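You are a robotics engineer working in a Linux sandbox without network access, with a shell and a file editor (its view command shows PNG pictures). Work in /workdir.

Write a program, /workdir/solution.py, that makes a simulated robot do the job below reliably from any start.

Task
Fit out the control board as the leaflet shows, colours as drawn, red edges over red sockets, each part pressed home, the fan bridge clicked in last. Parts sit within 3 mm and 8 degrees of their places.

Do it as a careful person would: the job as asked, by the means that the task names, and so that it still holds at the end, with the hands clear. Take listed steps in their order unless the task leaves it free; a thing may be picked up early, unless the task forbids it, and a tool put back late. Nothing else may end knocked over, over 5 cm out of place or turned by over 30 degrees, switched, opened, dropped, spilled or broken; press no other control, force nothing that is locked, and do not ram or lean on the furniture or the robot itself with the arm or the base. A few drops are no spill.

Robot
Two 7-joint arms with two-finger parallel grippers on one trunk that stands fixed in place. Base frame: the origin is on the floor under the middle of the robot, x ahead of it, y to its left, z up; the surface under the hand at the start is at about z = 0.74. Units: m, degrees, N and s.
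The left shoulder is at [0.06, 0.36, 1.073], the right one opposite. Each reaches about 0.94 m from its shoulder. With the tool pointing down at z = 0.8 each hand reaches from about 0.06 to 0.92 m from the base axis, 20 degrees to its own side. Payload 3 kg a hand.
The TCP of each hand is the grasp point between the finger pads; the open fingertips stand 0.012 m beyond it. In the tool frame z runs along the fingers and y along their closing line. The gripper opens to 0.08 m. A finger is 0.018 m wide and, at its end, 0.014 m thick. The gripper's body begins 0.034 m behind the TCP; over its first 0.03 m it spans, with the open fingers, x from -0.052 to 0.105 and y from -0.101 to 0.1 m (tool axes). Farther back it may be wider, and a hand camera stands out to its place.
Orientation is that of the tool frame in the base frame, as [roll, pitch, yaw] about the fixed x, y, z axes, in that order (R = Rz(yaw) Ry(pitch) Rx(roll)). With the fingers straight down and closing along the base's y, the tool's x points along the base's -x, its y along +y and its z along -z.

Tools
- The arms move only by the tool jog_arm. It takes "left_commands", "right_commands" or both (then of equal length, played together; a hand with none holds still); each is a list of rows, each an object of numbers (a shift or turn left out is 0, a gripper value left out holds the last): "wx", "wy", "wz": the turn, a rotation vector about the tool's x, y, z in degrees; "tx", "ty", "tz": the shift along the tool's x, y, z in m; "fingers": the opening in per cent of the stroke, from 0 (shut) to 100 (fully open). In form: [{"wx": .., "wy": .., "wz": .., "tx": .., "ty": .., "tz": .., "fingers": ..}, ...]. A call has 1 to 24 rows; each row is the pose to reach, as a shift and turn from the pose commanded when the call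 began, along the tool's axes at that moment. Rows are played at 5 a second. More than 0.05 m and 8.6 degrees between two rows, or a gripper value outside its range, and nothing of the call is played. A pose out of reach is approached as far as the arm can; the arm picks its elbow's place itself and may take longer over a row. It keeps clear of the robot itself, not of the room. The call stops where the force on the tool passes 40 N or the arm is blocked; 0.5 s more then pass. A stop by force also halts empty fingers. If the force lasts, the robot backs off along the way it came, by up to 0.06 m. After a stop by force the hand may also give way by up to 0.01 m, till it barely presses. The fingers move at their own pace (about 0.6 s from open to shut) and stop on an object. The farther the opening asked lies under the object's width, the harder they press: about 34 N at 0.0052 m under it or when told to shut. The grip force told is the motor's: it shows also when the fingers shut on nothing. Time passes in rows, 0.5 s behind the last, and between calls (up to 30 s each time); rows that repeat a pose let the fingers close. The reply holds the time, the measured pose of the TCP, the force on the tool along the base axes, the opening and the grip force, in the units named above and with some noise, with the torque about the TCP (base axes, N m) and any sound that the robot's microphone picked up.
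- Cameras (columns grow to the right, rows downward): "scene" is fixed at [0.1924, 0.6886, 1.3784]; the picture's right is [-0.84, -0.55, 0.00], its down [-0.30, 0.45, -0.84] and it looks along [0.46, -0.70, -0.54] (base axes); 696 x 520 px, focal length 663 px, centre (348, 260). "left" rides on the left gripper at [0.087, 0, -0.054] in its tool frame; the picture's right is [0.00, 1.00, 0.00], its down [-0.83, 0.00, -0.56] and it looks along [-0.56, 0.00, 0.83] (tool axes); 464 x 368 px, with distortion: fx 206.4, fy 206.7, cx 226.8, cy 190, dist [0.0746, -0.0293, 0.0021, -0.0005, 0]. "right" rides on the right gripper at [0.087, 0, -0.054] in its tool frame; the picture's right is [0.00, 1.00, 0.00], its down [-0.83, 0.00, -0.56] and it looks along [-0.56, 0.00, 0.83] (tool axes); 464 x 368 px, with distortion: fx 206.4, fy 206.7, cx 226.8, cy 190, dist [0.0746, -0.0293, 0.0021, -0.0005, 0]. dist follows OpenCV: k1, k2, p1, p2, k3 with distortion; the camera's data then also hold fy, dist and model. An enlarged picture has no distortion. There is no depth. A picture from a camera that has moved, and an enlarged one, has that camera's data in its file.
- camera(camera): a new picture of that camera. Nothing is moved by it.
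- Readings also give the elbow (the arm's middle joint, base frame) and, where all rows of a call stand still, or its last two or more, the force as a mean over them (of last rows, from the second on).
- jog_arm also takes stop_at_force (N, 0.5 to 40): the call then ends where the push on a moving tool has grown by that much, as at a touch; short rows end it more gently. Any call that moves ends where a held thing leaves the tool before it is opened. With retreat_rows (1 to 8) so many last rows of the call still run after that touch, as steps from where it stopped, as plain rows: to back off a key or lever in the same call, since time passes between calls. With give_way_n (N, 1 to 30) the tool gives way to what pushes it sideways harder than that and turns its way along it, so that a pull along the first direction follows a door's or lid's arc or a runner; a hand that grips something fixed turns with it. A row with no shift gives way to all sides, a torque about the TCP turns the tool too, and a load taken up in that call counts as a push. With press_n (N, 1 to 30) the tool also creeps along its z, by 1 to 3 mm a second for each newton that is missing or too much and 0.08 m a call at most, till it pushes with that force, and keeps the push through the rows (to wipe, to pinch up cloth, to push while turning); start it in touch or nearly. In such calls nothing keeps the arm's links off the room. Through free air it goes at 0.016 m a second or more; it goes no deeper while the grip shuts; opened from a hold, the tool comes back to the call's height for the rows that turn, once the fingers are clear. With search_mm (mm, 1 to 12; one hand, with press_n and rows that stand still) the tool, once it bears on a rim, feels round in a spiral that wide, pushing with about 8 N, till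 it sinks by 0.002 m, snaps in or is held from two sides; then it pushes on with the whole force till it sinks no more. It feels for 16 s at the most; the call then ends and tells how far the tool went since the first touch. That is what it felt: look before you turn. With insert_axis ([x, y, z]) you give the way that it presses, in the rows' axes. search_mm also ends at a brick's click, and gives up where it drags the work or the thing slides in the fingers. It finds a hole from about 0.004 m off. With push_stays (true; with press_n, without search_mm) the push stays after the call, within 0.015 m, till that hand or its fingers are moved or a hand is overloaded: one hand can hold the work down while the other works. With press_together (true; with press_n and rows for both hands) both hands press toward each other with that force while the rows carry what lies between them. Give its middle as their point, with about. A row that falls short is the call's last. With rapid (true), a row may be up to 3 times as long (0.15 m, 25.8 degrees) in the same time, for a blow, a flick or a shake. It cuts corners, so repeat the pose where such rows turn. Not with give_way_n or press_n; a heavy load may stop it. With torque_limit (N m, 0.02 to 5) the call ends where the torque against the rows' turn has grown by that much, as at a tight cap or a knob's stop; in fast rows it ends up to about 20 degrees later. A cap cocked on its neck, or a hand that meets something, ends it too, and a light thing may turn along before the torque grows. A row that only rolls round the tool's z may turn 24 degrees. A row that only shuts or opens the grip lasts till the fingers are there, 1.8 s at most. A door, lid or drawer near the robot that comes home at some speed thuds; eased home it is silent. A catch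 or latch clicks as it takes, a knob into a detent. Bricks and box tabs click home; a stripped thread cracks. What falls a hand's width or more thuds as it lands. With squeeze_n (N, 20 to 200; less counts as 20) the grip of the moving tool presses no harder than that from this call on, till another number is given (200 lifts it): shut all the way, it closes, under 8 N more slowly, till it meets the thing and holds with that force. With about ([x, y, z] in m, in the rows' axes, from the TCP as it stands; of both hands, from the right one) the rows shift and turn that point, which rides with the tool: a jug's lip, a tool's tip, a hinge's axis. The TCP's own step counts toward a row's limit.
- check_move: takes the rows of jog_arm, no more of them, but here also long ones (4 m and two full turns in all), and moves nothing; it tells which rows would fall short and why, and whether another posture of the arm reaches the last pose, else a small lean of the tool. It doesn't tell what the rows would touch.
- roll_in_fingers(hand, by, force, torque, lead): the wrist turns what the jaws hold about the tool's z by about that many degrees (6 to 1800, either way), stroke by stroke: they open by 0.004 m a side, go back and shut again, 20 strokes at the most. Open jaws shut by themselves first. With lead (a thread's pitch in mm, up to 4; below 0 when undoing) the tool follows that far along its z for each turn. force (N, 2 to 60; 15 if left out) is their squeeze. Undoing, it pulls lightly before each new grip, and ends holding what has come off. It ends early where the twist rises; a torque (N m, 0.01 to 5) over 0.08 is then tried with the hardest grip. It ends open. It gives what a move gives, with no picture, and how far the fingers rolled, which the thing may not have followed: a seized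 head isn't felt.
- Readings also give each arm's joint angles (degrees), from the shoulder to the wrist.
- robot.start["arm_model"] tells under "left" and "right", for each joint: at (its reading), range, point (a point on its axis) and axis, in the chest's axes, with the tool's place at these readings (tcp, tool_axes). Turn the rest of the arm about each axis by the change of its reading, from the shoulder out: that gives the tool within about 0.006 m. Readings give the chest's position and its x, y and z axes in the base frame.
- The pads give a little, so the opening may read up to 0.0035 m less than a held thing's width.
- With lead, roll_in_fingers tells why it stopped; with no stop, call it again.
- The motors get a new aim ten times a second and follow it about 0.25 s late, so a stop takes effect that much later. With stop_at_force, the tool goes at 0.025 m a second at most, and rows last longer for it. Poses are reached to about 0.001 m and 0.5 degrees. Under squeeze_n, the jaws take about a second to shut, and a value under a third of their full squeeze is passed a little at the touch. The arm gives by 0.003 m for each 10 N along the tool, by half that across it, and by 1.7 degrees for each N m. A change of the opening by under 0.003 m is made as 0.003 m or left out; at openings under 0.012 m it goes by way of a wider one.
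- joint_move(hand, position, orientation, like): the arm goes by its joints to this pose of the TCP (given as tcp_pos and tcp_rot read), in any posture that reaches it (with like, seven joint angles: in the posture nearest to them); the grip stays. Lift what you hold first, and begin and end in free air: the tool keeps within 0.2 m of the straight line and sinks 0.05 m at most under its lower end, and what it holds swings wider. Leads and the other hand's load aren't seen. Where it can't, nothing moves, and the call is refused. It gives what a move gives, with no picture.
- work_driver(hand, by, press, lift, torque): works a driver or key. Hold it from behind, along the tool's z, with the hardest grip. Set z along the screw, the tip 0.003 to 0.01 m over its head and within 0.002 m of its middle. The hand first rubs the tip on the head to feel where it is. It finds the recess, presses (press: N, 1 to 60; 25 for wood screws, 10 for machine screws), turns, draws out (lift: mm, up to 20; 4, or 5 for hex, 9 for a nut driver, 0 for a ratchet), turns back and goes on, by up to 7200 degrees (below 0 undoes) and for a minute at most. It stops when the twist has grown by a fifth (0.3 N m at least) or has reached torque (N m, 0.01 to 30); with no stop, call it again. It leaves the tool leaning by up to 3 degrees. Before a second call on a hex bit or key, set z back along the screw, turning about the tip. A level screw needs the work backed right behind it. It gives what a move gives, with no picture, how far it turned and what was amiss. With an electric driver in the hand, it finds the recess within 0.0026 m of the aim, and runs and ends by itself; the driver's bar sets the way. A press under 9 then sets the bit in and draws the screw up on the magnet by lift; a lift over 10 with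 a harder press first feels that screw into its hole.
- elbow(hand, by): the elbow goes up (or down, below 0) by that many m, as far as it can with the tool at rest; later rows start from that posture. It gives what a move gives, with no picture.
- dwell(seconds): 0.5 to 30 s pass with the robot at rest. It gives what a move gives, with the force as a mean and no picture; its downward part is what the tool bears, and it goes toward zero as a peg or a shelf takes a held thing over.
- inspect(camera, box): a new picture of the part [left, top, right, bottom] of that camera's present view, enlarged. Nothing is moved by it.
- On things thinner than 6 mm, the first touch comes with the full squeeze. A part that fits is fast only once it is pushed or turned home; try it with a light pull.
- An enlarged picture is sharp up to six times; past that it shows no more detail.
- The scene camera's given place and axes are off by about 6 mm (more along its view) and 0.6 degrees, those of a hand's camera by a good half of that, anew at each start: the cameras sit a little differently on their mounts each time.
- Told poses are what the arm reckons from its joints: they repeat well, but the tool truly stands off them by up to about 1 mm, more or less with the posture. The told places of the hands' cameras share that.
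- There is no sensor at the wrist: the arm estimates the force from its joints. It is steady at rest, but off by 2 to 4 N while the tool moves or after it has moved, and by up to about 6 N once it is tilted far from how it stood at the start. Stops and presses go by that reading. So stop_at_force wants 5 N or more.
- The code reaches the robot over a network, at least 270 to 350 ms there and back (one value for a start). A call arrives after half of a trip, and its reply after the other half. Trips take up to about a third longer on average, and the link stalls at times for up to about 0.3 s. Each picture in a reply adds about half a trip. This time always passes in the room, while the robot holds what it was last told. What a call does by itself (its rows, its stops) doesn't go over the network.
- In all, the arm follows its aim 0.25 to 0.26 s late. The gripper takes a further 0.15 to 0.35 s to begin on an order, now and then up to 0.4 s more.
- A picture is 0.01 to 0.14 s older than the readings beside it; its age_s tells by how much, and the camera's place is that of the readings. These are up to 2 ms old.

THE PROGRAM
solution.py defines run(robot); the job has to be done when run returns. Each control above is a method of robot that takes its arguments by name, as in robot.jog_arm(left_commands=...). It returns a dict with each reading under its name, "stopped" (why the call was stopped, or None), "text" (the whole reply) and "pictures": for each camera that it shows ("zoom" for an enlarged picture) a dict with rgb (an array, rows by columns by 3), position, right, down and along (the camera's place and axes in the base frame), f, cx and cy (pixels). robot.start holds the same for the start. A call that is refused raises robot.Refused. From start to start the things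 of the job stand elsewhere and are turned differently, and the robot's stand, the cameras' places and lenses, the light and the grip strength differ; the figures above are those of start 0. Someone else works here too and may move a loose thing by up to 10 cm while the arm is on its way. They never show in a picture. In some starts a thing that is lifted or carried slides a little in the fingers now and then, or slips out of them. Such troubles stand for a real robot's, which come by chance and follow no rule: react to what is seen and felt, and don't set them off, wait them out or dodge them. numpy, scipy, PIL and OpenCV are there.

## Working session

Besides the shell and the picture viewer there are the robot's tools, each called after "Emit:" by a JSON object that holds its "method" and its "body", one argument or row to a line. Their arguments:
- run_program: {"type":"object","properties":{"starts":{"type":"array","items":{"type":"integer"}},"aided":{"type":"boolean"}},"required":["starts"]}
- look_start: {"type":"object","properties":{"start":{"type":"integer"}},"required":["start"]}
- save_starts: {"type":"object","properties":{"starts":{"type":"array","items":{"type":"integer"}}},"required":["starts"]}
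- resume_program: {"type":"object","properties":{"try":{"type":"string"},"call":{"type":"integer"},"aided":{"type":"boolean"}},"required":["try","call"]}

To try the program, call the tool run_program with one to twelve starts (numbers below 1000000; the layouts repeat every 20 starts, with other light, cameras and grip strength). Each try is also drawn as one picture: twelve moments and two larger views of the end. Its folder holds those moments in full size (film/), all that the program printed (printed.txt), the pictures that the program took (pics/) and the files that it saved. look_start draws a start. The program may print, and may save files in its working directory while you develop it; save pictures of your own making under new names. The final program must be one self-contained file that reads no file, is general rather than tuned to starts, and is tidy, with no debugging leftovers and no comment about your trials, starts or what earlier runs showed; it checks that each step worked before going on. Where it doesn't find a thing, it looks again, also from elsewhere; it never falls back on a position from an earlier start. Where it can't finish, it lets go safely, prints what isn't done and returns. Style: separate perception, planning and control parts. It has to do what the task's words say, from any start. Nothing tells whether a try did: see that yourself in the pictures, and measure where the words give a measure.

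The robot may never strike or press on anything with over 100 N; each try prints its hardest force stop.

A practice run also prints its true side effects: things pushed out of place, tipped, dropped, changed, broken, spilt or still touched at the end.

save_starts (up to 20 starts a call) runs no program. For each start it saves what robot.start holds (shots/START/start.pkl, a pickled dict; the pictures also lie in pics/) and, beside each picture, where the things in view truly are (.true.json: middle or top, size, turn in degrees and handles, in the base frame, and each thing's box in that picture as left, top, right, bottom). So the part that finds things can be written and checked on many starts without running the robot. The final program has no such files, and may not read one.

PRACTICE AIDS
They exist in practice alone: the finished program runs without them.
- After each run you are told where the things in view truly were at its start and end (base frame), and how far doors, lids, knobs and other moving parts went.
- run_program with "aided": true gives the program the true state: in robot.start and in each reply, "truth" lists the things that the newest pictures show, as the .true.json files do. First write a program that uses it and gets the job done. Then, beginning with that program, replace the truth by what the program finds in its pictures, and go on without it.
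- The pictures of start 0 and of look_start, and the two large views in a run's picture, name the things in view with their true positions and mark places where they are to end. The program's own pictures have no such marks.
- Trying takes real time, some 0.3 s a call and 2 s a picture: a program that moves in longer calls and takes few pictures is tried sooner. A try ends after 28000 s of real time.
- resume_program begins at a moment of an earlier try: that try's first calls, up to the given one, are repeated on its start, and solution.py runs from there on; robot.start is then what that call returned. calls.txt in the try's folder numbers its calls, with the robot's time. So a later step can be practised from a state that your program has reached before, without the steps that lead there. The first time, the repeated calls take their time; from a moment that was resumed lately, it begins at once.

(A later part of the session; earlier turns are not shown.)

```bash
cd /workdir; cat src/40_arm.py src/42_room.py src/44_plan.py
```

```text
# ======================================================================================
# Planning: the arms
# ======================================================================================

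class Arm:
    """Kinematics of one arm; joint angles are in radians, one row for each posture."""

    EASY = np.radians([0, 0, 0, 120, 0, 65, -20])
    STIFFNESS = np.array([0.6, 0.15, 1.2, 0.1, 0.25, 0.1, 0.02])
    RADII = np.array([0.075] * 3 + [0.07, 0.06, 0.06, 0.06, 0.065] * 2 + [0.05, 0.055, 0.055])

    def __init__(self, model, chest):
        self.zero = np.radians(model["at"])
        self.low, self.high = np.radians(model["range"]).T
        self.points = apply(chest, model["point"])
        self.axes = unit(model["axis"]) @ chest[:3, :3].T
        self.tool = chest @ pose(model["tcp"], np.transpose(model["tool_axes"]))
        self.cross = np.cross(np.eye(3)[None], self.axes[:, None])

    def forward(self, angles):
        """The tool's poses, and the points and axes of all joints."""
        change = np.atleast_2d(angles) - self.zero
        link = np.tile(np.eye(4), (len(change), 1, 1))
        step = link.copy()
        points, directions = np.zeros((2, len(change), 7, 3))
        for j, cross in enumerate(self.cross):
            points[:, j] = link[:, :3, :3] @ self.points[j] + link[:, :3, 3]
            directions[:, j] = link[:, :3, :3] @ self.axes[j]
            by = change[:, j, None, None]
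            step[:, :3, :3] = np.eye(3) + np.sin(by) * cross + (1 - np.cos(by)) * (cross @ cross)
            step[:, :3, 3] = self.points[j] - step[:, :3, :3] @ self.points[j]
            link = link @ step
        return link @ self.tool, points, directions

    def strain(self, angles):
        """How awkward postures are: far from the easy one, or near the end of a joint's range."""
        spare = np.minimum(angles - self.low, self.high - angles)
        return (self.STIFFNESS * (angles - self.EASY) ** 2 + 12 * np.maximum(0.45 - spare, 0) ** 2).sum(-1)

    def solve(self, targets, seeds, rounds=30, ease=0.5):
        """Postures for the target poses, begun at the seeds, and whether each one gets there."""
        angles = np.array(seeds, float)
        for n in range(rounds + 1):
            tools, points, directions = self.forward(angles)
            spin = Rotation.from_matrix(targets[:, :3, :3] @ tools[:, :3, :3].transpose(0, 2, 1)).as_rotvec()
            error = np.concatenate([targets[:, :3, 3] - tools[:, :3, 3], 0.3 * spin], 1)
            if n == rounds:
                break
            lever = np.cross(directions, tools[:, None, :3, 3] - points)
            jacobian = np.concatenate([lever, 0.3 * directions], 2).transpose(0, 2, 1)
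            slope = self.STIFFNESS * (angles - self.EASY)
            slope += 12 * (np.maximum(0.45 - self.high + angles, 0) - np.maximum(0.45 - angles + self.low, 0))
            drift = np.clip(-slope * ease, -0.15, 0.15) * (n < rounds - 6)
            wanted = error - np.einsum("nij,nj->ni", jacobian, drift)
            push = np.linalg.solve(jacobian @ jacobian.transpose(0, 2, 1) + 2e-4 * np.eye(6), wanted[..., None])
            step = drift + np.einsum("nij,ni->nj", jacobian, push[..., 0])
            step *= np.minimum(1, 0.5 / (np.abs(step).max(1, keepdims=True) + 1e-9))
            angles = np.clip(angles + step, self.low + 0.08, self.high - 0.08)
        return angles, np.linalg.norm(error, axis=1) < 1.5 * MM

    def postures(self, targets):
        """Several postures for each target pose, and their strains (endless where they fall short)."""
        seeds = np.tile(self.EASY, (6, 1))
        seeds[:, [4, 6]] = np.radians(list(itertools.product((-45, 45), (-150, -45, 60))))
        angles, reached = self.solve(np.repeat(targets, len(seeds), 0), np.tile(seeds, (len(targets), 1)))
        strains = np.where(reached, self.strain(angles), np.inf)
        return angles.reshape(len(targets), -1, 7), strains.reshape(len(targets), -1)

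    def follow(self, posture, target):
        """The posture for a pose near to that of a known posture, or None."""
        angles, reached = self.solve(target[None], posture[None], 14, 0.1)
        return angles[0] if reached[0] else None

    def spheres(self, angles):
        """The middles of the spheres that hold the links, for each posture; RADII gives their sizes."""
        tools, points, directions = self.forward(angles)
        shoulder, upper, elbow, wrist, flange = (points[:, j] for j in (1, 2, 3, 5, 6))
        middles = [shoulder + (upper - shoulder) * share for share in (0.3, 0.65, 1)]
        for sign in (-1, 1):
            middles += [elbow + (wrist - elbow) * share + sign * 0.05 * directions[:, 3 if share < 0.3 else 5]
                        for share in (0, 0.25, 0.5, 0.75, 1)]
        middles += [flange - tools[:, :3, 2] * back for back in (0.02, 0.07, 0.12)]
        return np.stack(middles, 1)


# ======================================================================================
# Planning: room to move
# ======================================================================================

def clearance(things, points, radii=0.0, enough=0.03):
    """For each row of spheres, the least distance to any of the things, up to enough."""
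    radii = np.broadcast_to(radii, points.shape[1])
    least = np.full(len(points), enough)
    if len(points) == 0:
        return least
    low, high = points.min(0) - radii[:, None] - enough, points.max(0) + radii[:, None] + enough
    for thing in things:
        corners = apply(thing.frame, thing.shape.corners)
        some = np.flatnonzero(((high > corners.min(0)) & (low < corners.max(0))).all(1))
        if len(some):
            local = apply(inverse(thing.frame), points[:, some])
            outside = np.maximum(np.abs(local - thing.shape.centre) - (thing.shape.high - thing.shape.centre), 0)
            rows, columns = np.nonzero(np.linalg.norm(outside, axis=2) - radii[some] < least[:, None])
            np.minimum.at(least, rows, thing.shape.gap(local[rows, columns]) - radii[some][columns])
    return least


def finger_skin(boxes, spacing):
    """Points on the shut fingers, and the way that each moves as they open."""
    points = [Shape([piece]).skin(spacing) for piece in boxes]
    sides = np.repeat(np.sign(boxes[:, 1]), [len(some) for some in points])
    return np.concatenate(points), np.outer(sides, [0, 0.5, 0])


PALM_SKIN = PALM.skin(13 * MM)
FINGER_SKIN, TIP_SKIN = finger_skin(fingers(0).boxes, 4.5 * MM), finger_skin(fingers(0).boxes[::3], 6.2 * MM)


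def finger_clearance(things, tools, openings, skin=FINGER_SKIN, enough=5 * MM):
    return clearance(things, apply(tools, skin[0] + skin[1] * np.reshape(openings, (-1, 1, 1))), 0, enough)


def gripper_clearance(things, tools, openings, enough=5 * MM):
    """For each pose of a gripper, its distance from the things; the palm is kept farther off than the fingers."""
    return np.minimum(finger_clearance(things, tools, openings, enough=enough),
                      clearance(things, apply(tools, PALM_SKIN), 3 * MM, enough))


def comfort(gap):
    """The worth of a gap: nothing is lost where it is wide, and all where it is too tight."""
    return np.where(gap < 1.2 * MM, -np.inf, -0.8 * ramp(gap, 4.5 * MM, 1.2 * MM) ** 2)


# ======================================================================================
# Planning: grips
# ======================================================================================

@dataclass(eq=False)
class Grip:
    """The tool's pose in the frame of a part, the width between the pads there, and how good the hold is."""
    tool: np.ndarray
    width: float
    merit: float = 0.0

    @property
    def opening(self):
        return float(opening_for(self.width))


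def opening_for(width):
    return np.maximum(width + 7 * MM, 14 * MM)


def on_pad(x, z):
    return (np.abs(x) < 7.6 * MM) & (z > -4 * MM) & (z < 11 * MM)


def grips_across(kind, hold, axis):
    """All ways to close the fingers square on two faces of one box of a part."""
    middle, half = hold[:3], hold[3:6]
    ticks = [[0] if k == axis else np.arange(-h + 0.4 * MM, h, 0.8 * MM) for k, h in enumerate(half)]
    face = np.stack(np.meshgrid(*ticks), -1).reshape(-1, 3)
    skin = kind.shape.skin(1.5 * MM) - middle
    wider = skin[np.abs(skin[:, axis]) > half[axis] + 0.7 * MM]
    places = np.stack(np.meshgrid(np.arange(-12, 13, 2), [0], np.arange(-26, 11, 1.5)), -1).reshape(-1, 3) * MM
    closing = np.eye(3)[axis]
    for degrees in range(0, 360, 15):
        rotation = axes(closing, np.roll(closing, 1)) @ turn("y", degrees)
        area = 0.64 * on_pad(*((face @ rotation)[:, k] - places[:, k, None] for k in (0, 2))).sum(1)
        x, z = ((wider @ rotation)[:, k] - places[:, k, None] for k in (0, 2))
        in_the_way = ((np.abs(x) < 10.8 * MM) & (z < FINGERTIP + 2 * MM)).any(1)
        too_deep = (skin @ rotation)[:, 2].min() - places[:, 2] < -28 * MM
        for n in np.flatnonzero((area > 8) & ~in_the_way & ~too_deep):
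            tool = pose(middle + rotation @ places[n], rotation)
            off_centre = abs((tool[:3, 3] - kind.shape.centre) @ rotation[:, 0])
            yield tool, 2 * half[axis], np.sqrt(min(area[n], 120) / 120) - 12 * off_centre


@functools.cache
def square_grips(kind):
    """Tool poses, widths and merits of all grips that lie flat on a part."""
    found = [grip for hold in kind.holds for axis in range(3) if 2 * hold[3 + axis] < STROKE - 12 * MM
             for grip in grips_across(kind, hold, axis)]
    return tuple(map(np.array, zip(*found)))


def rough_grips(part):
    """The same for grips from about above that need not lie flat: the part turns as the jaws shut."""
    skin, found = part.shape.skin(part.shape.radius / 12) - part.shape.centre, []
    for yaw, tilt, lean in itertools.product(range(0, 180, 10), (0, -15, 15, -30, 30), (0, -8, 8, -16, 16, -24, 24)):
        rotation = part.frame[:3, :3].T @ turn("z", yaw) @ DOWN @ turn("yx", (tilt, lean))
        askew = np.degrees(np.arccos(min(np.abs(rotation[:, 1]).max(), 1)))
        x, y, z = (skin @ rotation).T
        for aside, back in itertools.product(np.array([0, -3, 3]) * MM, np.arange(2, 16, 3) * MM) if askew < 36 else ():
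            between = (np.abs(x - aside) < 9.5 * MM) & (z + back < FINGERTIP + MM)
            touched = on_pad(x - aside, z + back)
            if touched.sum() < 20:
                continue
            low, high = y[between].min(), y[between].max()
            missed = max(y[touched].min() - low, high - y[touched].max())
            if missed < 2 * MM and high - low < STROKE - 12 * MM:
                tool = pose(part.shape.centre + rotation @ [aside, (low + high) / 2, -back], rotation)
                found.append((tool, high - low, 0.6 - (askew / 30) ** 2 - 40 * (back + abs(aside)) - 200 * missed))
    return tuple(map(np.array, zip(*found)))


def best_of_each(keys, scores):
    """The numbers of the best among those with like keys, the best first."""
    order = np.argsort(-scores)[:np.isfinite(scores).sum()]
    if len(order) == 0:
        return order
    return order[np.sort(np.unique(np.rint(keys[order]).astype(int), axis=0, return_index=True)[1])]


def turn_keys(tools):
    return 20 * np.reshape(tools[:, :3, :3], (len(tools), 9))


def lean_of(tools):
    """How far tools point away from straight down, in degrees."""
    return np.degrees(np.arccos(np.clip(-tools[..., 2, 2], -1, 1)))


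def seen_from(frame, things):
    return [Thing(thing.shape, inverse(frame) @ thing.frame) for thing in things]


def clear_grips(grips, rate, things):
    """The best grips of each orientation and depth that keep clear of things given in the part's frame.

    rate(tools) gives what each pose is worth besides its hold and its room.
    """
    tools, widths, merits = grips
    merits = merits + rate(tools)
    tools, widths, merits = (values[np.isfinite(merits)] for values in (tools, widths, merits))
    depths = (tools[:, :3, 3] * tools[:, :3, 2]).sum(1)
    chosen = best_of_each(np.column_stack([turn_keys(tools), depths / (2.2 * MM), widths / (4 * MM)]),
                          merits + comfort(finger_clearance(things, tools, opening_for(widths), TIP_SKIN)))
    tools = np.concatenate([tools[chosen], tools[chosen] @ HALF_TURN])
    widths, merits = np.tile(widths[chosen], 2), np.tile(merits[chosen], 2)
    merits = merits + comfort(np.minimum(finger_clearance(things, tools, widths),
                                         gripper_clearance(things, tools, opening_for(widths))))
    return [Grip(tools[n], widths[n], merits[n]) for n in np.argsort(-merits) if np.isfinite(merits[n])]


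def unlike(grips, scores=None):
    """The best grip of each orientation, the best first."""
    scores = np.array([grip.merit for grip in grips] if scores is None else scores)
    return best_of_each(turn_keys(np.reshape([grip.tool for grip in grips], (-1, 4, 4))), scores)


# ======================================================================================
# Planning: picks, hand-overs and routes
# ======================================================================================

HOVER = 0.07
STRAIN_COST = 0.12


@dataclass
class Stance:
    """A pose of a hand, with the postures there and at HOVER behind it."""
    hand: str
    tool: np.ndarray
    posture: np.ndarray
    hover: np.ndarray
    strain: float


@dataclass
class Meeting:
    """Where one hand shows a part and the other takes it from its top."""
    giver: Stance
    taker: Stance
    top: Grip
    merit: float


@dataclass
class Pick:
    stance: Stance
    grip: Grip
    merit: float


def upright_worth(limit, cost):
    """Rates tool poses in a part's frame by how straight they come down on its top."""
    return lambda tools: np.where(lean_of(tools) < limit, -cost * lean_of(tools) / 15, -np.inf)


def from_above(tools):
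    """Rates tool poses by how straight they come down on the table."""
    return np.where(lean_of(tools) < 58, -0.25 * (lean_of(tools) / 45) ** 2, -np.inf)


class Planner:
    def __init__(self, arms, scene):
        self.arms, self.scene = arms, scene
        self.rests = {hand: self.stances(hand, [pose([0.36, SIDE[hand] * 0.4, 1.03], DOWN)], [])[0].posture
                      for hand in HANDS}
        self.resting = {hand: self.limbs(hand, self.rests[hand]) for hand in HANDS}

    def stances(self, hand, tools, things):
        """For each pose, the easiest stance whose links keep clear of the things, or None."""
        arm, tools = self.arms[hand], np.array(tools)
        angles, strains = arm.postures(tools)
        gaps = clearance(things, arm.spheres(angles.reshape(-1, 7)), arm.RADII).reshape(strains.shape)
        strains = np.where(gaps > 5 * MM, strains + 2 * ramp(gaps, 0.03, 0), np.inf)
        rows, best = np.arange(len(tools)), strains.argmin(1)
        hovers, reached = arm.solve(backed(tools, HOVER), angles[rows, best], 14, 0.1)
        reached &= np.isfinite(strains[rows, best]) & (clearance(things, arm.spheres(hovers), arm.RADII) > 5 * MM)
        return [Stance(hand, tools[n], angles[n, best[n]], hovers[n], strains[n, best[n]]) if reached[n] else None
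                for n in rows]

    def seats(self, kind, socket):
        frame = self.scene.socket(socket)
        return [frame, frame @ HALF_TURN] if kind.either_way else [frame]

    def seating(self, hand, kind, grip, socket):
        """The easiest stance that sets a part held like this into its socket, or None."""
        if lean_of(grip.tool) > 34 or abs(grip.tool[2, 1]) > 0.2:
            return None
        things = self.scene.obstacles()
        tools = np.array([seat @ grip.tool for seat in self.seats(kind, socket)])
        tools = tools[gripper_clearance(things, tools, grip.width + 3 * MM) > 0.3 * MM]
        found = [stance for stance in self.stances(hand, tools, things) if stance] if len(tools) else []
        return min(found, key=lambda stance: stance.strain, default=None)

    def tops(self, kind, socket):
        """The grips straight from above with which a part can be seated."""
        def rate(tools):
            off_centre = np.abs(((tools[:, :3, 3] - kind.shape.centre) * tools[:, :3, 0]).sum(1))
            return np.where(off_centre < 1.1 * MM, upright_worth(1, 0)(tools), -np.inf)
        found = clear_grips(square_grips(kind), rate, seen_from(self.scene.socket(socket), self.scene.obstacles()))
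        return [grip for grip in found if grip.merit > found[0].merit - 0.5]

    def meeting(self, hand, grip, top):
        """The easiest place and orientation for passing a part to the other hand, or None."""
        giving, taking = grip.tool[:3, 2], top.tool[:3, 2]
        own = axes(giving + taking + 1e-3 * top.tool[:3, 0], giving - taking)
        across = axes(-UP, [0, -SIDE[hand], 0])
        turns = [turn("zx", (yaw, pitch)) @ across @ turn("z", roll) @ own.T for roll in range(0, 360, 30)
                 for yaw, pitch in ((0, 0), (25, 0), (-25, 0), (0, 20), (0, -20))]
        things, found = self.scene.obstacles(), []
        for x, y, height in ((-0.17, -0.04, 0.13), (-0.17, -0.07, 0.2), (-0.05, -0.1, 0.27)):
            place = apply(self.scene.board.frame, [x, y, height])
            frames = np.array([pose(place, rotation) for rotation in turns])
            for held, back in ((grip, 0), (grip, HOVER), (top, 0), (top, HOVER)):
                frames = frames[gripper_clearance(things, backed(frames @ held.tool, back), STROKE, 0.03) > 0.025]
            if len(frames):
                pairs = zip(self.stances(hand, frames @ grip.tool, things),
                            self.stances(OTHER[hand], frames @ top.tool, things))
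                found += [Meeting(giver, taker, top, -STRAIN_COST * (giver.strain + taker.strain) - height)
                          for giver, taker in pairs if giver and taker]
            if any(meeting.merit > -0.7 for meeting in found):
                break
        return max(found, key=lambda meeting: meeting.merit, default=None)

    def handover(self, hand, kind, grip, socket):
        """The best way to pass a part that is held like this on to the other hand, or None."""
        tops, found = self.tops(kind, socket), []
        if not tops:
            return None
        tools, widths = np.array([top.tool for top in tops]), np.array([top.width for top in tops])
        giver = gripper_at(grip.tool, grip.width)[:1] + gripper_at(grip.tool, grip.opening)
        gaps = np.minimum(finger_clearance(giver, tools, widths), gripper_clearance(giver, tools, opening_for(widths)))
        scores = np.array([top.merit for top in tops]) + comfort(gaps + 0.8 * MM)
        for n in unlike(tops, scores):
            if found and scores[n] < max(merit for merit, _ in found) + 0.4:
                break
            seating = self.seating(OTHER[hand], kind, tops[n], socket)
            meeting = seating and self.meeting(hand, grip, tops[n])
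            if meeting:
                found.append((scores[n] + meeting.merit - STRAIN_COST * seating.strain, meeting))
        return max(found, key=lambda pair: pair[0], default=(0, None))[1]

    def picks(self, part, grips):
        """The best of the grips that a hand can reach, the best first."""
        things, found = self.scene.obstacles(part), []
        grips = [grips[n] for n in unlike(grips)[:20]]
        for hand in HANDS if grips else ():
            stances = self.stances(hand, [part.frame @ grip.tool for grip in grips], things + self.resting[OTHER[hand]])
            found += [Pick(stance, grip, grip.merit - STRAIN_COST * stance.strain)
                      for stance, grip in zip(stances, grips) if stance]
        return sorted(found, key=lambda pick: -pick.merit)

    def direct_pick(self, part, socket):
        """The best pick after which the same hand can seat the part, or None."""
        things, found = self.scene.obstacles(part), []
        for seat in self.seats(part.kind, socket):
            grips = clear_grips(square_grips(part.kind),
                                lambda tools: from_above(part.frame @ tools) + upright_worth(31, 0.15)(tools),
                                seen_from(part.frame, things) + seen_from(seat, things))
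            for pick in self.picks(part, grips)[:6]:
                seating = self.seating(pick.stance.hand, part.kind, pick.grip, socket)
                if seating:
                    found.append(Pick(pick.stance, pick.grip, pick.merit - STRAIN_COST * seating.strain))
        return max(found, key=lambda pick: pick.merit, default=None)

    def passing_pick(self, part, socket):
        """The best pick after which the other hand can take the part over, or None."""
        around, grips = seen_from(part.frame, self.scene.obstacles(part)), []
        for top in self.tops(part.kind, socket):
            def rate(tools):
                apart = tools[:, :3, 2] @ top.tool[:3, 2] < 0.1
                return np.where(apart, top.merit - 1, -np.inf) + from_above(part.frame @ tools)
            taker = gripper_at(top.tool, top.width)[:1] + gripper_at(top.tool, top.opening)
            grips += clear_grips(square_grips(part.kind), rate, around + taker)
        for pick in self.picks(part, grips)[:5]:
            if self.handover(pick.stance.hand, part.kind, pick.grip, socket):
                return pick
        return None

    def any_pick(self, part):
        """The best pick that merely lifts the part, or None."""
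        around = seen_from(part.frame, self.scene.obstacles(part))
        grips = [grip for some in (square_grips(part.kind), rough_grips(part)) if some
                 for grip in clear_grips(some, lambda tools: from_above(part.frame @ tools), around)]
        return next(iter(self.picks(part, grips)), None)

    def pick(self, part, socket):
        """A pick that leads on to the socket if there is a good one, else one to move the part to a better place."""
        found = None
        for plan, worth in ((self.direct_pick, 0.3), (self.passing_pick, 0), (lambda *_: self.any_pick(part), -1)):
            if found is None or found.merit < worth + 0.5:
                pick = plan(part, socket)
                if pick and (found is None or pick.merit + worth > found.merit):
                    found = Pick(pick.stance, pick.grip, pick.merit + worth)
        return found

    def free_spots(self):
        """Places on the table with room all round, the best first."""
        spots = apply(self.scene.board.frame, lattice((-400, 400), (-150, 60), 10, 20))
        room = clearance(self.scene.things(), spots[:, None], enough=0.075)
        room = np.minimum(room, clearance([self.scene.leaflet], spots[:, None], enough=0.15) / 2)
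        worth = room - 0.04 * np.linalg.norm(spots - apply(self.scene.board.frame, [0, -0.03, 0]), axis=1)
        return spots[best_of_each(spots / 0.06, worth)]

    def putting_down(self, hand, kind, grip):
        """The stance that lays a held part on a free spot, upright if it can be, or None."""
        things, ways = self.scene.obstacles(), kind.shape.ways_down()
        downs = [unit(way + share * unit(grip.tool[:3, 2] - way)) for way in ways for share in (0, 0.3)]
        costs = [angle_between(down, grip.tool[:3, 2]) + 25 * (n % 2) - 45 * (down[2] < -0.99) + 60 * abs(
            down @ grip.tool[:3, 1]) for n, down in enumerate(downs)]
        for down in (downs[n] for n in np.argsort(costs)[:5]):
            level = DOWN @ axes(grip.tool[:3, 1], down).T
            height = -(kind.shape.corners @ level.T)[:, 2].min()
            rest = pose([*-(level @ kind.shape.centre)[:2], height], level)
            frames = np.array([pose([*spot[:2], TABLE], turn("z", yaw)) @ rest
                               for spot in self.free_spots()[:12] for yaw in (0, 90, 180, 270)])
            gaps = np.minimum(gripper_clearance(things, frames @ grip.tool, grip.opening + 6 * MM),
                              clearance(self.scene.things(), apply(frames, kind.shape.skin(6 * MM)), 15 * MM))
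            clear = np.flatnonzero(gaps > 0.8 * MM)
            stances = self.stances(hand, frames[clear] @ grip.tool, things) if len(clear) else []
            found = [(stance.strain + 0.05 * n, stance) for n, stance in zip(clear, stances) if stance]
            if found:
                return min(found, key=lambda pair: pair[0])[1]
        return None

    def viewpoints(self, hand, point, ways):
        """Postures whose camera has a free sight of a point, with their yaws; ways are (yaw, tilt, distance)."""
        things = self.scene.obstacles()
        cameras = np.array([pose(point, turn("yz", (tilt, yaw)) @ DOWN @ MOUNT[:3, :3]) @ pose([0, 0, -away])
                            for yaw, tilt, away in ways])
        tools = cameras @ inverse(MOUNT)
        sight = point + unit(cameras[:, None, :3, 3] - point) * np.arange(0.03, 0.15, 0.006)[:, None]
        free = (gripper_clearance(things, tools, STROKE, 0.03) > 0.02) & (clearance(things, sight) > 2 * MM)
        return [(stance.posture, way[0]) for stance, way, clear in zip(self.stances(hand, tools, things), ways, free)
                if stance and clear]

    def limbs(self, hand, posture, opening=STROKE):
        """An arm as things to keep clear of."""
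        arm = self.arms[hand]
        links = [np.r_[middle, [0.85 * radius] * 3, 0, NONE] for middle, radius in zip(arm.spheres(posture)[0], arm.RADII)]
        return [Thing(Shape(links), np.eye(4))] + gripper_at(arm.forward(posture)[0][0], opening)

    def routes(self, hand, start, goal, opening, load, others):
        """Lists of postures that lead from start to goal well clear of everything, the shortest first."""
        arm, things = self.arms[hand], self.scene.obstacles() + others

        def gaps(postures):
            tools = arm.forward(postures)[0]
            gap = np.minimum(gripper_clearance(things, tools, opening, 0.03),
                             clearance(things, arm.spheres(postures), arm.RADII))
            if load:
                skin = load.kind.shape.skin(8 * MM)
                gap = np.minimum(gap, clearance(things, apply(tools @ inverse(load.grip.tool), skin)))
            return gap, tools[:, :3, 3]

        def raised(posture, height):
            tool = arm.forward(posture)[0][0]
            for inward in (0.04, 0.1, 0):
                found = arm.follow(posture, shifted(tool, [-inward, 0, max(0.05, TABLE + height - tool[2, 3])]))
                if found is not None:
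                    return found
            return posture

        ends, places = gaps(np.array([start, goal]))
        low, high = ([raised(posture, height) for posture in (start, goal)] for height in (0.22, 0.36))
        rest = self.rests[hand]
        for stops in ([], low[1:], low[:1], low, high, [rest], [low[0], rest, low[1]], [high[0], rest, high[1]]):
            legs = zip([start] + stops, stops + [goal])
            gap, path = gaps(np.concatenate([np.linspace(a, b, int(np.abs(b - a).max() / 0.07) + 6) for a, b in legs]))
            allowed = (ends - 3 * MM) + 0.12 * np.linalg.norm(path[:, None] - places, axis=2)
            if (gap >= np.minimum(allowed.min(1), 0.022)).all():
                yield stops + [goal]
```

```bash
cd /workdir; cat src/50_body.py src/52_scout.py src/54_fitter.py; cat dev/dbg.py
```

```text
# ======================================================================================
# Control: readings and plain moves
# ======================================================================================

@dataclass
class Load:
    """What a hand holds, and the opening that it read when it took hold."""
    kind: Kind
    grip: Grip
    reading: float


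class Body:
    def __init__(self, robot):
        self.robot, self.reading = robot, robot.start
        chest = pose(robot.start["chest position"], np.transpose(robot.start["chest axes"]))
        self.arms = {hand: Arm(robot.start["arm_model"][hand], chest) for hand in HANDS}
        self.offsets = dict.fromkeys(HANDS, np.eye(4))
        self.loads = dict.fromkeys(HANDS)

    def told(self, hand):
        return pose(self.reading[f"{hand}_tcp_pos"], turn("xyz", self.reading[f"{hand}_tcp_rot"]))

    def tool(self, hand):
        """The tool's pose in the frame of its camera's pictures."""
        return self.told(hand) @ self.offsets[hand]

    def posture(self, hand):
        return np.radians(self.reading[f"{hand}_joint angles"])

    def width(self, hand):
        return self.reading[f"{hand}_width"]

    def held(self, hand):
        """The pose of the part in a hand."""
        return self.tool(hand) @ inverse(self.loads[hand].grip.tool)

    def picture(self, hand, point, size, correction):
        if point is None:
            picture = self.robot.camera(camera=hand)["pictures"][hand]
        else:
            lens = self.robot.start["pictures"][hand]
            x, y, depth = apply(inverse(self.tool(hand) @ MOUNT @ correction), point)
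            whole = np.array(np.shape(lens["rgb"])[1::-1])
            half = whole / 2 * np.clip(lens["f"] * size / depth / whole[1], 0.17, 1)
            middle = np.array([x, y]) / depth * lens["f"] * (1 + lens["dist"][0] * (x * x + y * y) / depth ** 2)
            middle = np.clip(middle + [lens["cx"], lens["cy"]], half, whole - half)
            corners = np.rint(np.r_[middle - half, middle + half]).astype(int).tolist()
            picture = self.robot.inspect(camera=hand, box=corners)["pictures"]["zoom"]
        camera = pose(picture["position"], axes(picture["down"], picture["along"]))
        self.offsets[hand] = inverse(self.told(hand)) @ camera @ inverse(MOUNT)
        return picture

    def play(self, hand, rows, **options):
        """Plays rows; tells whether they ran to their end."""
        self.reading = self.robot.jog_arm(**{f"{hand}_commands": rows}, **options)
        return not self.reading["stopped"]

    def jog(self, hand, target, opening=None, pace=0.04, **options):
        """Moves the tool straight to a pose, at most pace metres a row; tells whether it got there."""
        step = step_of(inverse(self.tool(hand)) @ target)
        step[3:] = np.degrees(step[3:])
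        count = min(24, int(max(np.linalg.norm(step[:3]) / pace, np.linalg.norm(step[3:]) / 7)) + 1)
        rows = [dict(zip(("tx", "ty", "tz", "wx", "wy", "wz"), (step * (n + 1) / count).tolist())) for n in range(count)]
        if opening is not None:
            rows = [dict(row, fingers=min(100.0, 100 * opening / STROKE)) for row in rows]
        return self.play(hand, rows, **options) and distance(self.tool(hand)[:3, 3], target[:3, 3]) < 4 * MM

    def set_fingers(self, hand, opening):
        self.play(hand, [{"fingers": min(100.0, 100 * opening / STROKE)}] * 2)

    def press(self, hand, direction, force, **options):
        """Pushes along a direction of the base frame till the force is reached."""
        along = (direction @ self.tool(hand)[:3, :3]).tolist()
        self.play(hand, [{"tz": 0.0}] * 8, press_n=force, insert_axis=along, **options)

    def swing(self, hand, posture):
        """Goes to a posture by the joints; tells whether it got there."""
        target = self.arms[hand].forward(posture)[0][0]
        orientation = Rotation.from_matrix(target[:3, :3]).as_euler("xyz", degrees=True)
        try:
            self.reading = self.robot.joint_move(hand=hand, position=target[:3, 3].tolist(),
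                                                 orientation=orientation.tolist(), like=np.degrees(posture).tolist())
        except self.robot.Refused:
            return False
        return not self.reading["stopped"]


# ======================================================================================
# Control: getting about and looking round
# ======================================================================================

class Scout:
    """Carries the hands from place to place, and their cameras to whatever has to be found."""

    def __init__(self, robot):
        self.body, self.scene = Body(robot), Scene()
        self.eyes, self.planner = Eyes(self.body, self.scene), Planner(self.body.arms, self.scene)
        for hand in HANDS:
            self.eyes.balances[hand] = white_balance(View(robot.start["pictures"][hand]))

    def check_load(self, hand):
        load = self.body.loads[hand]
        if load and self.body.width(hand) < load.reading - min(4 * MM, 0.5 * load.reading):
            if self.body.width(hand) < 2 * MM:
                self.body.loads[hand] = None
                raise Trouble(f"the {load.kind.name} slipped out of the fingers")
            load.reading = self.body.width(hand)

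    def travel(self, hand, posture):
        body, other = self.body, OTHER[hand]
        limbs = self.planner.limbs(other, body.posture(other), body.width(other))
        limbs += [part_at(body.loads[other].kind, body.held(other))] if body.loads[other] else []
        for attempt in range(3):
            routes = self.planner.routes(hand, body.posture(hand), posture, body.width(hand), body.loads[hand], limbs)
            stops = next(itertools.islice(routes, attempt, None), None)
            arrived = stops is not None and all(body.swing(hand, stop) for stop in stops)
            self.check_load(hand)
            if arrived:
                return
        raise Trouble(f"no free way for the {hand} hand")

    def rest(self, hand):
        if np.abs(self.body.posture(hand) - self.planner.rests[hand]).max() > 0.25:
            self.travel(hand, self.planner.rests[hand])

    def go_alone(self, hand, posture):
        self.rest(OTHER[hand])
        self.travel(hand, posture)

    def open_wide(self, hand):
        if self.body.loads[hand] is None and self.body.width(hand) < 0.9 * STROKE:
            self.body.set_fingers(hand, STROKE)

    def look_at(self, hand, point, ways, size=None, known=()):
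        """A picture of a point, taken in the first of the ways that is free."""
        found = self.planner.viewpoints(hand, point, ways)
        if not found:
            raise Trouble("no place to look from")
        self.go_alone(hand, found[0][0])
        self.open_wide(hand)
        return self.eyes.look(hand, None if size is None else point, size, known)

    def on_board(self, x, y):
        return apply(self.scene.board.frame, [x, y, 0.035])

    def find_board(self):
        for hand in HANDS:
            self.rest(hand)
        for hand, x, y in (("right", 0.59, -0.1), ("left", 0.59, 0.12), ("right", 0.68, -0.25), ("left", 0.5, 0)):
            view = self.look_at(hand, np.array([x, y, TABLE]), [(0, 0, 0.44)])
            frame, clearness = find_board([view])
            if clearness > 0.4:
                self.scene.board = Thing(board_shape(), frame)
                self.eyes.place_leaflet([view])
                return
        raise Trouble("the board is nowhere to be seen")

    def calibrate(self, hand):
        """Finds how the hand's camera sits, from the board's level top and the hand's own pads."""
        board, levels = self.scene.board, []
        for yaw in (-70, 70):
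            view = self.look_at(hand, self.on_board(0, -0.01), [(yaw, 0, 0.22), (yaw * 0.7, 0, 0.27)], 0.2)
            frame, seen = fit_shape([view], board.shape, find_board([view], board.frame)[0], (20, 12, 8, 5, 3, 2))
            if edge_support([view], board.shape, seen)[0] > 0.7 and angle_between(frame[:3, 2], UP) < 2:
                levels.append((view, frame))
        for tilt in (10, 25, 0):
            tool = pose([0.45, SIDE[hand] * 0.38, 1.03], turn("y", tilt) @ DOWN)
            self.travel(hand, self.planner.stances(hand, [tool], [])[0].posture)
            views, openings = [], []
            for opening, size in ((0.012, 0.04), (0.04, 0.064), (STROKE, 0.095)):
                self.body.set_fingers(hand, opening)
                views.append(self.eyes.plain(hand, self.body.tool(hand)[:3, 3], size))
                openings.append(self.body.width(hand))
            correction = calibrate_camera(views, openings, levels)
            if correction is not None:
                self.eyes.corrections[hand] = correction
                return
        raise Trouble(f"the {hand} camera does not show its own finger pads")

    def read_board(self):
        """Measures the board, and gives the socket for each step."""
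        for yaw in (0, 12, -12):
            view = self.look_at("right", self.on_board(0, 0), [(yaw, 12, 0.22), (yaw, 5, 0.27)], 0.2)
            frame = self.eyes.fit_board([view], (24, 16, 10, 6, 4, 3, 2))
            if frame is not None:
                self.scene.board.frame = frame
                sockets = self.eyes.read_board(view)
                self.scene.board.frame = pose([*frame[:2, 3], TABLE], axes(frame[:3, 1], UP))
                return sockets
        raise Trouble("the board could not be measured")

    def wide_views(self, round_number):
        """Pictures of the whole table top; each round takes them from other places."""
        yaw, aside = ((0, 0), (30, 0.05), (-30, -0.05), (60, -0.1), (-60, 0.1))[round_number % 5]
        views = {}
        for hand, name, x, y, tilt, away in (("left", "left", -0.26, 0.08, 10, 0.32), ("left", "left", -0.26, -0.08, 10, 0.32),
                                             ("right", "middle", 0, -0.04, 0, 0.38), ("right", "middle", 0, 0.06, 0, 0.33),
                                             ("right", "right", 0.26, 0.08, 10, 0.32), ("right", "right", 0.26, -0.08, 10, 0.32)):
            ways = [(yaw, tilt, away), (yaw, tilt, away + 0.06), (0, 0, away + 0.06)]
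            if self.planner.viewpoints(hand, self.on_board(x + aside, y), ways):
                views.setdefault(name, []).append(self.look_at(hand, self.on_board(x + aside, y), ways))
        return views

    def examine(self, point, kinds, round_number=0):
        """Looks closely at a place from two sides; gives the part that lies there, or None."""
        away, size = (0.22, 0.19) if kinds == [BRIDGE] else (0.17, 0.06)
        yaws = np.roll([-35, 35, 0, -70, 70, -110, 110], -2 * round_number)
        ways = [(yaw, tilt, away + farther) for tilt, farther in ((0, 0), (15, 0.03), (-10, 0.08)) for yaw in yaws]
        for hand in sorted(HANDS, key=lambda hand: SIDE[hand] * (self.scene.board.frame[1, 3] - point[1])):
            found = self.planner.viewpoints(hand, point, ways)
            views = []
            for posture, _ in found[:1] + [way for way in found if abs(way[1] - found[0][1]) > 50][:1]:
                self.go_alone(hand, posture)
                self.open_wide(hand)
                views.append(self.eyes.look(hand, point, size, self.scene.things()))
                if not patches_toward(views[-1], point, size / 2):
                    return None
            if views:
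                return self.eyes.identify(views, point, kinds)
        return None

    def missing(self):
        """The kinds of the parts that are not accounted for."""
        kinds = list(STEPS)
        for thing in self.scene.loose + self.scene.seated + [load for load in self.body.loads.values() if load]:
            kinds.remove(thing.kind)
        return kinds

    def survey(self, round_number):
        """Looks the table over, and measures every part on it that is not known yet."""
        scene, named = self.scene, self.wide_views(round_number)
        views = sum(named.values(), [])
        self.eyes.place_leaflet(named.get("middle", []))
        self.eyes.place_holders(named)
        scene.loose = [part for part in scene.loose if still_there(views, part)]
        for view in views:
            self.eyes.note(view, scene.things())
        tried = []
        while self.missing() and len(tried) < 30:
            patches = [patch for view in views for patch in sightings(view) if scene.on_table(patch.point)
                       and all(distance(patch.point, point) > 0.012 for point in tried)]
            if not patches:
                break
            patch = max(patches, key=lambda patch: (patch.vivid > 15e-6, patch.point[1] < scene.board.frame[1, 3],
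                                                    patch.vivid))
            large = patch.length > 0.06 and patch.areas[ORANGE] > 600e-6
            kinds = [kind for kind in set(self.missing()) if (kind is BRIDGE) == large]
            tried.append(patch.point)
            part = self.examine(patch.point + 0.012 * large * UP, kinds, round_number) if kinds else None
            if part:
                scene.loose.append(part)
                for view in views:
                    self.eyes.note(view, [part])


# ======================================================================================
# Control: picking up, handing over and seating
# ======================================================================================

LAST_LOOK = 0.035
TOUCH = 9


class Fitter(Scout):
    def measure_load(self, hand, known=()):
        """Sees how the part really sits between the fingers; gives the picture."""
        load, expected = self.body.loads[hand], self.body.held(hand)
        middle = apply(expected, load.kind.shape.centre)
        view = self.eyes.look(hand, None if load.kind is BRIDGE else middle, 0.05, known)
        tool = self.body.tool(hand)
        match = self.eyes.in_hand(load.kind, view, tool, tool @ inverse(load.grip.tool))
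        if match is None:
            raise Trouble(f"the {load.kind.name} does not show between the fingers")
        load.grip = Grip(inverse(match.frame) @ tool, load.grip.width)
        return view

    def close_on(self, hand, kind, frame, grip):
        """Goes down round a part, feeling for anything in the way, and takes hold of it."""
        body, start = self.body, self.body.tool(hand)
        if body.jog(hand, frame @ grip.tool, stop_at_force=TOUCH):
            body.set_fingers(hand, 0)
            if grip.width * 0.4 < body.width(hand) < grip.opening - MM:
                body.loads[hand] = Load(kind, Grip(inverse(frame) @ body.tool(hand), grip.width), body.width(hand))
                return
            body.set_fingers(hand, grip.opening)
        body.jog(hand, backed(start, LAST_LOOK))
        raise Trouble(f"the {hand} hand got no hold of the {kind.name}")

    def pick_up(self, part, pick):
        body, hand, kind = self.body, pick.stance.hand, part.kind
        self.go_alone(hand, pick.stance.hover)
        body.jog(hand, backed(pick.stance.tool, LAST_LOOK), pick.grip.opening)
        view = self.eyes.look(hand, None if kind is BRIDGE else part.middle, 0.06, self.scene.things(part))
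        match = self.eyes.confirm(kind, view, part.frame, np.array([1.5, 1.5, 0.5]) * MM, 1.5)
        if match is None:
            self.scene.loose.remove(part)
            body.jog(hand, pick.stance.tool @ pose([0, 0, -HOVER]))
            raise Trouble(f"the {kind.name} is no longer where it was")
        frame = match.frame
        body.jog(hand, backed(frame @ pick.grip.tool, 0.022))
        self.scene.loose.remove(part)
        self.close_on(hand, kind, frame, pick.grip)
        body.jog(hand, shifted(body.tool(hand), 0.015 * UP), pace=0.005)
        body.jog(hand, shifted(body.tool(hand), 0.05 * UP), pace=0.02)
        self.check_load(hand)
        self.measure_load(hand, self.scene.things())

    def pass_over(self, meeting):
        body, giver, taker, top = self.body, meeting.giver.hand, meeting.taker.hand, meeting.top
        load = body.loads[giver]
        self.go_alone(giver, meeting.giver.posture)
        body.set_fingers(taker, top.opening)
        self.travel(taker, meeting.taker.hover)
        body.jog(taker, backed(body.held(giver) @ top.tool, LAST_LOOK))
        self.check_load(giver)
        view = self.eyes.look(taker, apply(body.held(giver), load.kind.shape.centre), 0.055, self.scene.things())
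        match = self.eyes.confirm(load.kind, view, body.held(giver), 1.2 * MM, 1.0)
        if match is None:
            body.jog(taker, backed(body.tool(taker), LAST_LOOK))
            self.measure_load(giver, self.scene.things())
            raise Trouble(f"the {load.kind.name} did not sit in the {giver} hand as expected")
        body.jog(taker, backed(match.frame @ top.tool, 0.022))
        self.close_on(taker, load.kind, match.frame, top)
        body.loads[giver] = None
        body.set_fingers(giver, load.grip.opening)
        body.jog(giver, backed(body.tool(giver), HOVER), pace=0.015)
        self.check_load(taker)
        self.rest(giver)
        self.measure_load(taker, self.scene.things())

    def put_down(self, hand):
        body, load = self.body, self.body.loads[hand]
        stance = self.planner.putting_down(hand, load.kind, load.grip)
        if stance is None:
            raise Trouble(f"no place to put the {load.kind.name} down")
        self.go_alone(hand, stance.hover)
        body.jog(hand, shifted(stance.tool, 0.012 * UP), pace=0.02)
        self.check_load(hand)
        body.jog(hand, shifted(stance.tool, -0.5 * MM * UP), pace=0.002, stop_at_force=6)
        middle = apply(body.held(hand), load.kind.shape.centre)
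        self.let_go(hand, load.grip.opening + 6 * MM)
        part = self.examine(middle, [load.kind])
        if part:
            self.scene.loose.append(part)

    def let_go(self, hand, opening):
        self.body.loads[hand] = None
        self.body.set_fingers(hand, opening)
        self.body.jog(hand, backed(self.body.tool(hand), HOVER), pace=0.015)

    def seat(self, stance, socket):
        body, hand = self.body, stance.hand
        load = body.loads[hand]
        kind, depth = load.kind, -load.kind.shape.low[2]
        self.go_alone(hand, stance.hover)
        body.jog(hand, shifted(stance.tool, (depth + 0.014) * UP), pace=0.02)
        self.check_load(hand)
        self.measure_load(hand, self.scene.things())
        view = self.eyes.look(hand, None, None, self.scene.seated)
        view.block(kind.shape, body.held(hand))
        board = self.eyes.fit_board([view], (8, 5, 4, 3, 2, 2))
        if board is None:
            raise Trouble("the board does not show clearly")
        seat = min((board @ inverse(self.scene.board.frame) @ seat for seat in self.planner.seats(kind, socket)),
                   key=lambda seat: angle_of(inverse(seat) @ body.held(hand)))
        target = seat @ load.grip.tool
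        body.jog(hand, shifted(target, (depth + 0.003) * UP), pace=0.01)
        body.jog(hand, shifted(target, -0.002 * UP), pace=0.002, stop_at_force=10)
        self.note("touch", seat, hand)
        body.press(hand, -UP, 28)
        self.note("press", seat, hand)
        if body.held(hand)[2, 3] - seat[2, 3] > 2.5 * MM:
            body.press(hand, -UP, 28, search_mm=3)
            self.note("search", seat, hand)
        self.let_go(hand, load.grip.opening - 2 * MM)
        self.scene.seated.append(part_at(kind, self.scene.socket(socket)))
        self.note("after", seat, hand, kind)

    def advance(self, kind, socket, round_number):
        """Does the next thing that brings a part of this kind toward its socket."""
        hand = next((hand for hand in HANDS if self.body.loads[hand]), None)
        if hand is None:
            parts = [part for part in self.scene.loose if part.kind is kind]
            picks = [(part, self.planner.pick(part, socket)) for part in parts]
            picks = [(part, pick) for part, pick in picks if pick]
            if picks:
                return self.pick_up(*max(picks, key=lambda pair: pair[1].merit))
            self.survey(round_number)
            raise Trouble(f"no {kind.name} was within reach")
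        grip = self.body.loads[hand].grip
        stance = self.planner.seating(hand, kind, grip, socket)
        if stance:
            return self.seat(stance, socket)
        meeting = self.planner.handover(hand, kind, grip, socket)
        return self.pass_over(meeting) if meeting else self.put_down(hand)


def run(robot):
    fitter = Fitter(robot)
    fitter.find_board()
    for hand in HANDS:
        fitter.calibrate(hand)
    sockets = fitter.read_board()
    fitter.survey(0)
    for number, (kind, socket) in enumerate(zip(STEPS, sockets)):
        troubles = 0
        while len(fitter.scene.seated) == number and troubles < 5:
            try:
                fitter.advance(kind, socket, troubles)
            except Trouble as trouble:
                troubles += 1
                print("trouble:", trouble)
        if len(fitter.scene.seated) == number:
            break
    for hand in HANDS:
        fitter.rest(hand)


# ---- dev instrumentation ----
import pickle,time,os,traceback
np.set_printoptions(precision=2,suppress=True,linewidth=220)
_LOG=open('log.txt','w'); _N=[0]; _T0=time.time(); _B=[None]
def log(*a):
    print('%6.1f'%(_B[0].reading['time'] if _B[0] else 0),*a,file=_LOG); _LOG.flush()
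def _ov(views,items,name):
    ims=[]
    for k,v in enumerate(views):
        s=1.5; im=cv2.resize(np.clip(v.rgb[:,:,::-1]*255,0,255).astype(np.uint8),None,fx=s,fy=s,interpolation=cv2.INTER_CUBIC)
        for sh,T,col in items:
            T=T[k] if isinstance(T,list) else T
            for p in outline(v,sh.fine,T,3/s,0,True)[1]:
                q=(p+0.5)*s-0.5; im[int(round(q[1])),int(round(q[0]))]=col
        ims.append(cv2.resize(im[::-1,::-1],(696,552)))
    _N[0]+=1; f='o%03d_%s'%(_N[0],name); cv2.imwrite(f+'.jpg',np.hstack(ims),[1,92]); return f
def _pv(views): return [dict(rgb=(v.rgb*200).astype(np.uint8),f=v.f,centre=v.centre,told=v.told,camera=v.camera,open=v.open.astype(np.uint8),expected=np.packbits(v.expected>0),hidden=[(s.boxes,T) for s,T in v.hidden_by]) for v in views]
def _d(A,B):
    s=step_of(inverse(A)@B); return '%s %s'%((s[:3]*1000).round(1),np.degrees(s[3:]).round(1))
def _wrap(cls,name,after=None,before=None):
    f=getattr(cls,name)
    def g(self,*a,**k):
        if before: before(self,*a,**k)
        r=f(self,*a,**k)
        if after: after(self,r,*a,**k)
        return r
    setattr(cls,name,g)
def _init(self,r,*a): _B[0]=self
_wrap(Body,'__init__',_init)
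def _play(self,r,hand,rows,**o):
    t=self.reading['text']; extra=t[:t.find('time:')].strip()
    if extra or 'sound' in t or 'heard' in t: log('   play',hand,o,'|',extra[:300],'|',[l for l in t.split('\n') if 'sound' in l or 'heard' in l])
_wrap(Body,'play',_play)
def _swing(self,r,hand,p):
    e=np.degrees(np.abs(self.posture(hand)-p).max())
    if not r or e>12: log('   swing',hand,r,'%.0f'%e,np.degrees(p).round(),self.reading['stopped'])
_wrap(Body,'swing',_swing)
def _confirm(self,r,kind,view,frame,*a,**k):
    views=[view]
    m=r or self.finders[kind].rate(views,frame,[frame]*len(views))
    f=_ov(views,[(kind.shape,frame,(255,0,255))]+([(kind.shape,m.seen,(255,255,0))] if r else []),'conf')
    pickle.dump((_pv(views),kind.name,frame,a,k),open(f+'.pkl','wb'))
    log('  confirm',kind.name,'OK' if r else 'FAIL',f,'s%.2f c%.2f'%(m.support,m.colour),_d(frame,m.frame))
_wrap(Eyes,'confirm',_confirm)
def _ident(self,r,views,near,kinds):
    f=_ov(views,[(r.shape,r.frame,(255,255,0))] if r else [],'id')
    pickle.dump((_pv(views),near,[k.name for k in kinds]),open(f+'.pkl','wb'))
    log('  identify',f,r and r.kind.name,r and (r.middle*1000).round(),r and 'tilt %.0f'%angle_between(r.frame[:3,2],UP))
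_wrap(Eyes,'identify',_ident)
def _fb(self,r,views,reaches):
    T=self.scene.board.frame if r is None else r
    log('  board',_ov(views,[(self.scene.board.shape,T,(255,255,0))],'board'),r is not None and _d(self.scene.board.frame,r),'s%.2f'%edge_support(views,self.scene.board.shape,[T]*len(views))[0])
_wrap(Eyes,'fit_board',_fb)
_wrap(Scout,'calibrate',lambda self,r,hand: log('calib',hand,_d(np.eye(4),self.eyes.corrections[hand])))
_wrap(Scout,'read_board',lambda self,r: log('sockets',r,self.scene.board.frame[:3,3]*1000))
_wrap(Scout,'survey',lambda self,r,n: log('surveyed; missing',[k.name for k in self.missing()],'holders',len(self.scene.holders),'leaflet',(apply(inverse(self.scene.board.frame),self.scene.leaflet.frame[:3,3])*1000).round()),lambda self,n: log('SURVEY',n))
_wrap(Fitter,'pick_up',None,lambda self,part,p: log('PICK',part.kind.name,p.stance.hand,'w%.1f lean%.0f own%.0f m%.2f'%(p.grip.width*1000,lean_of(p.stance.tool),lean_of(p.grip.tool),p.merit),'at',(p.grip.tool[:3,3]*1000).round(1),'close',p.grip.tool[:3,1]))
_wrap(Fitter,'pass_over',None,lambda self,m: log('PASS',m.giver.hand,'top w%.1f tip%.1f close%s m%.2f z%.2f'%(m.top.width*1000,(m.top.tool[2,3]-FINGERTIP)*1000,m.top.tool[:3,1],m.top.merit,m.giver.tool[2,3])))
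_wrap(Fitter,'put_down',None,lambda self,h: log('PUT',h))
_wrap(Fitter,'seat',None,lambda self,s,n: log('SEAT',s.hand,n))
_wrap(Fitter,'close_on',lambda self,r,h,*a: log('  closed',h,self.body.width(h),self.body.reading[h+'_grip_force'],self.body.reading[h+'_contact_force']))
def _note(self,what,seat,hand,kind=None):
    if kind:
        v=self.eyes.look(hand,None if kind is BRIDGE else apply(seat,kind.shape.centre),0.06)
        self.eyes.confirm(kind,v,seat,np.array([0.3,0.3,3])*MM,3)
    else: log('  ',what,_d(seat,self.body.held(hand)),self.body.reading[hand+'_contact_force'],self.body.width(hand))
Fitter.note=_note
_K={k.name:k for k in STEPS}
def _st(t): return None if t is None else (t.shape.boxes if t.kind is None else None,t.frame,t.kind and t.kind.name)
def _ut(d): return None if d is None else (Thing(Shape(d[0]),d[1]) if d[2] is None else part_at(_K[d[2]],d[1]))
def _save(self,*a,**k):
    b,sc=self.body,self.scene
    d=dict(start=dict(b.robot.start),corr=self.eyes.corrections,bal=self.eyes.balances,off=b.offsets,
      loads={h:l and (l.kind.name,l.grip.tool,l.grip.width,l.reading) for h,l in b.loads.items()},
      board=_st(sc.board),leaflet=_st(sc.leaflet),holders=[_st(t) for t in sc.holders],loose=[_st(t) for t in sc.loose],seated=[_st(t) for t in sc.seated],sockets=_SOCK[0])
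    f='st_%06.1f.pkl'%b.reading['time']; pickle.dump(d,open(f,'wb'))
_SOCK=[None]
_wrap(Scout,'read_board',lambda self,r: _SOCK.__setitem__(0,r))
_wrap(Fitter,'advance',None,_save)
class _Proxy:
    def __init__(self,robot,start): self._r=robot; self.start=start
    def __getattr__(self,n):
        f=getattr(self._r,n)
        if n!='joint_move': return f
        def g(**k):
            try: return f(**k)
            except self._r.Refused as e: log('   REFUSED',str(e)[:300]); raise
        return g
def restore(robot,f):
    d=pickle.load(open('/workdir/runs/'+f,'rb')); self=Fitter(_Proxy(robot,d['start'])); b,sc=self.body,self.scene
    b.reading=robot.dwell(seconds=0.5); self.eyes.corrections,self.eyes.balances,b.offsets=d['corr'],d['bal'],d['off']
    b.loads={h:l and Load(_K[l[0]],Grip(l[1],l[2]),l[3]) for h,l in d['loads'].items()}
    sc.board,sc.leaflet=_ut(d['board']),_ut(d['leaflet']); sc.holders,sc.loose,sc.seated=([_ut(t) for t in d[k]] for k in ('holders','loose','seated'))
    _SOCK[0]=d['sockets']; return self,d['sockets']
_print=print
_run=run
def run(robot):
    global print
    def print(*a,**k):
        if not k: log('PRINT',*a)
        _print(*a,**k)
    try: _run(_Proxy(robot,robot.start))
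    except Exception: log(traceback.format_exc()); raise
    log('END real %.0f'%(time.time()-_T0))
```

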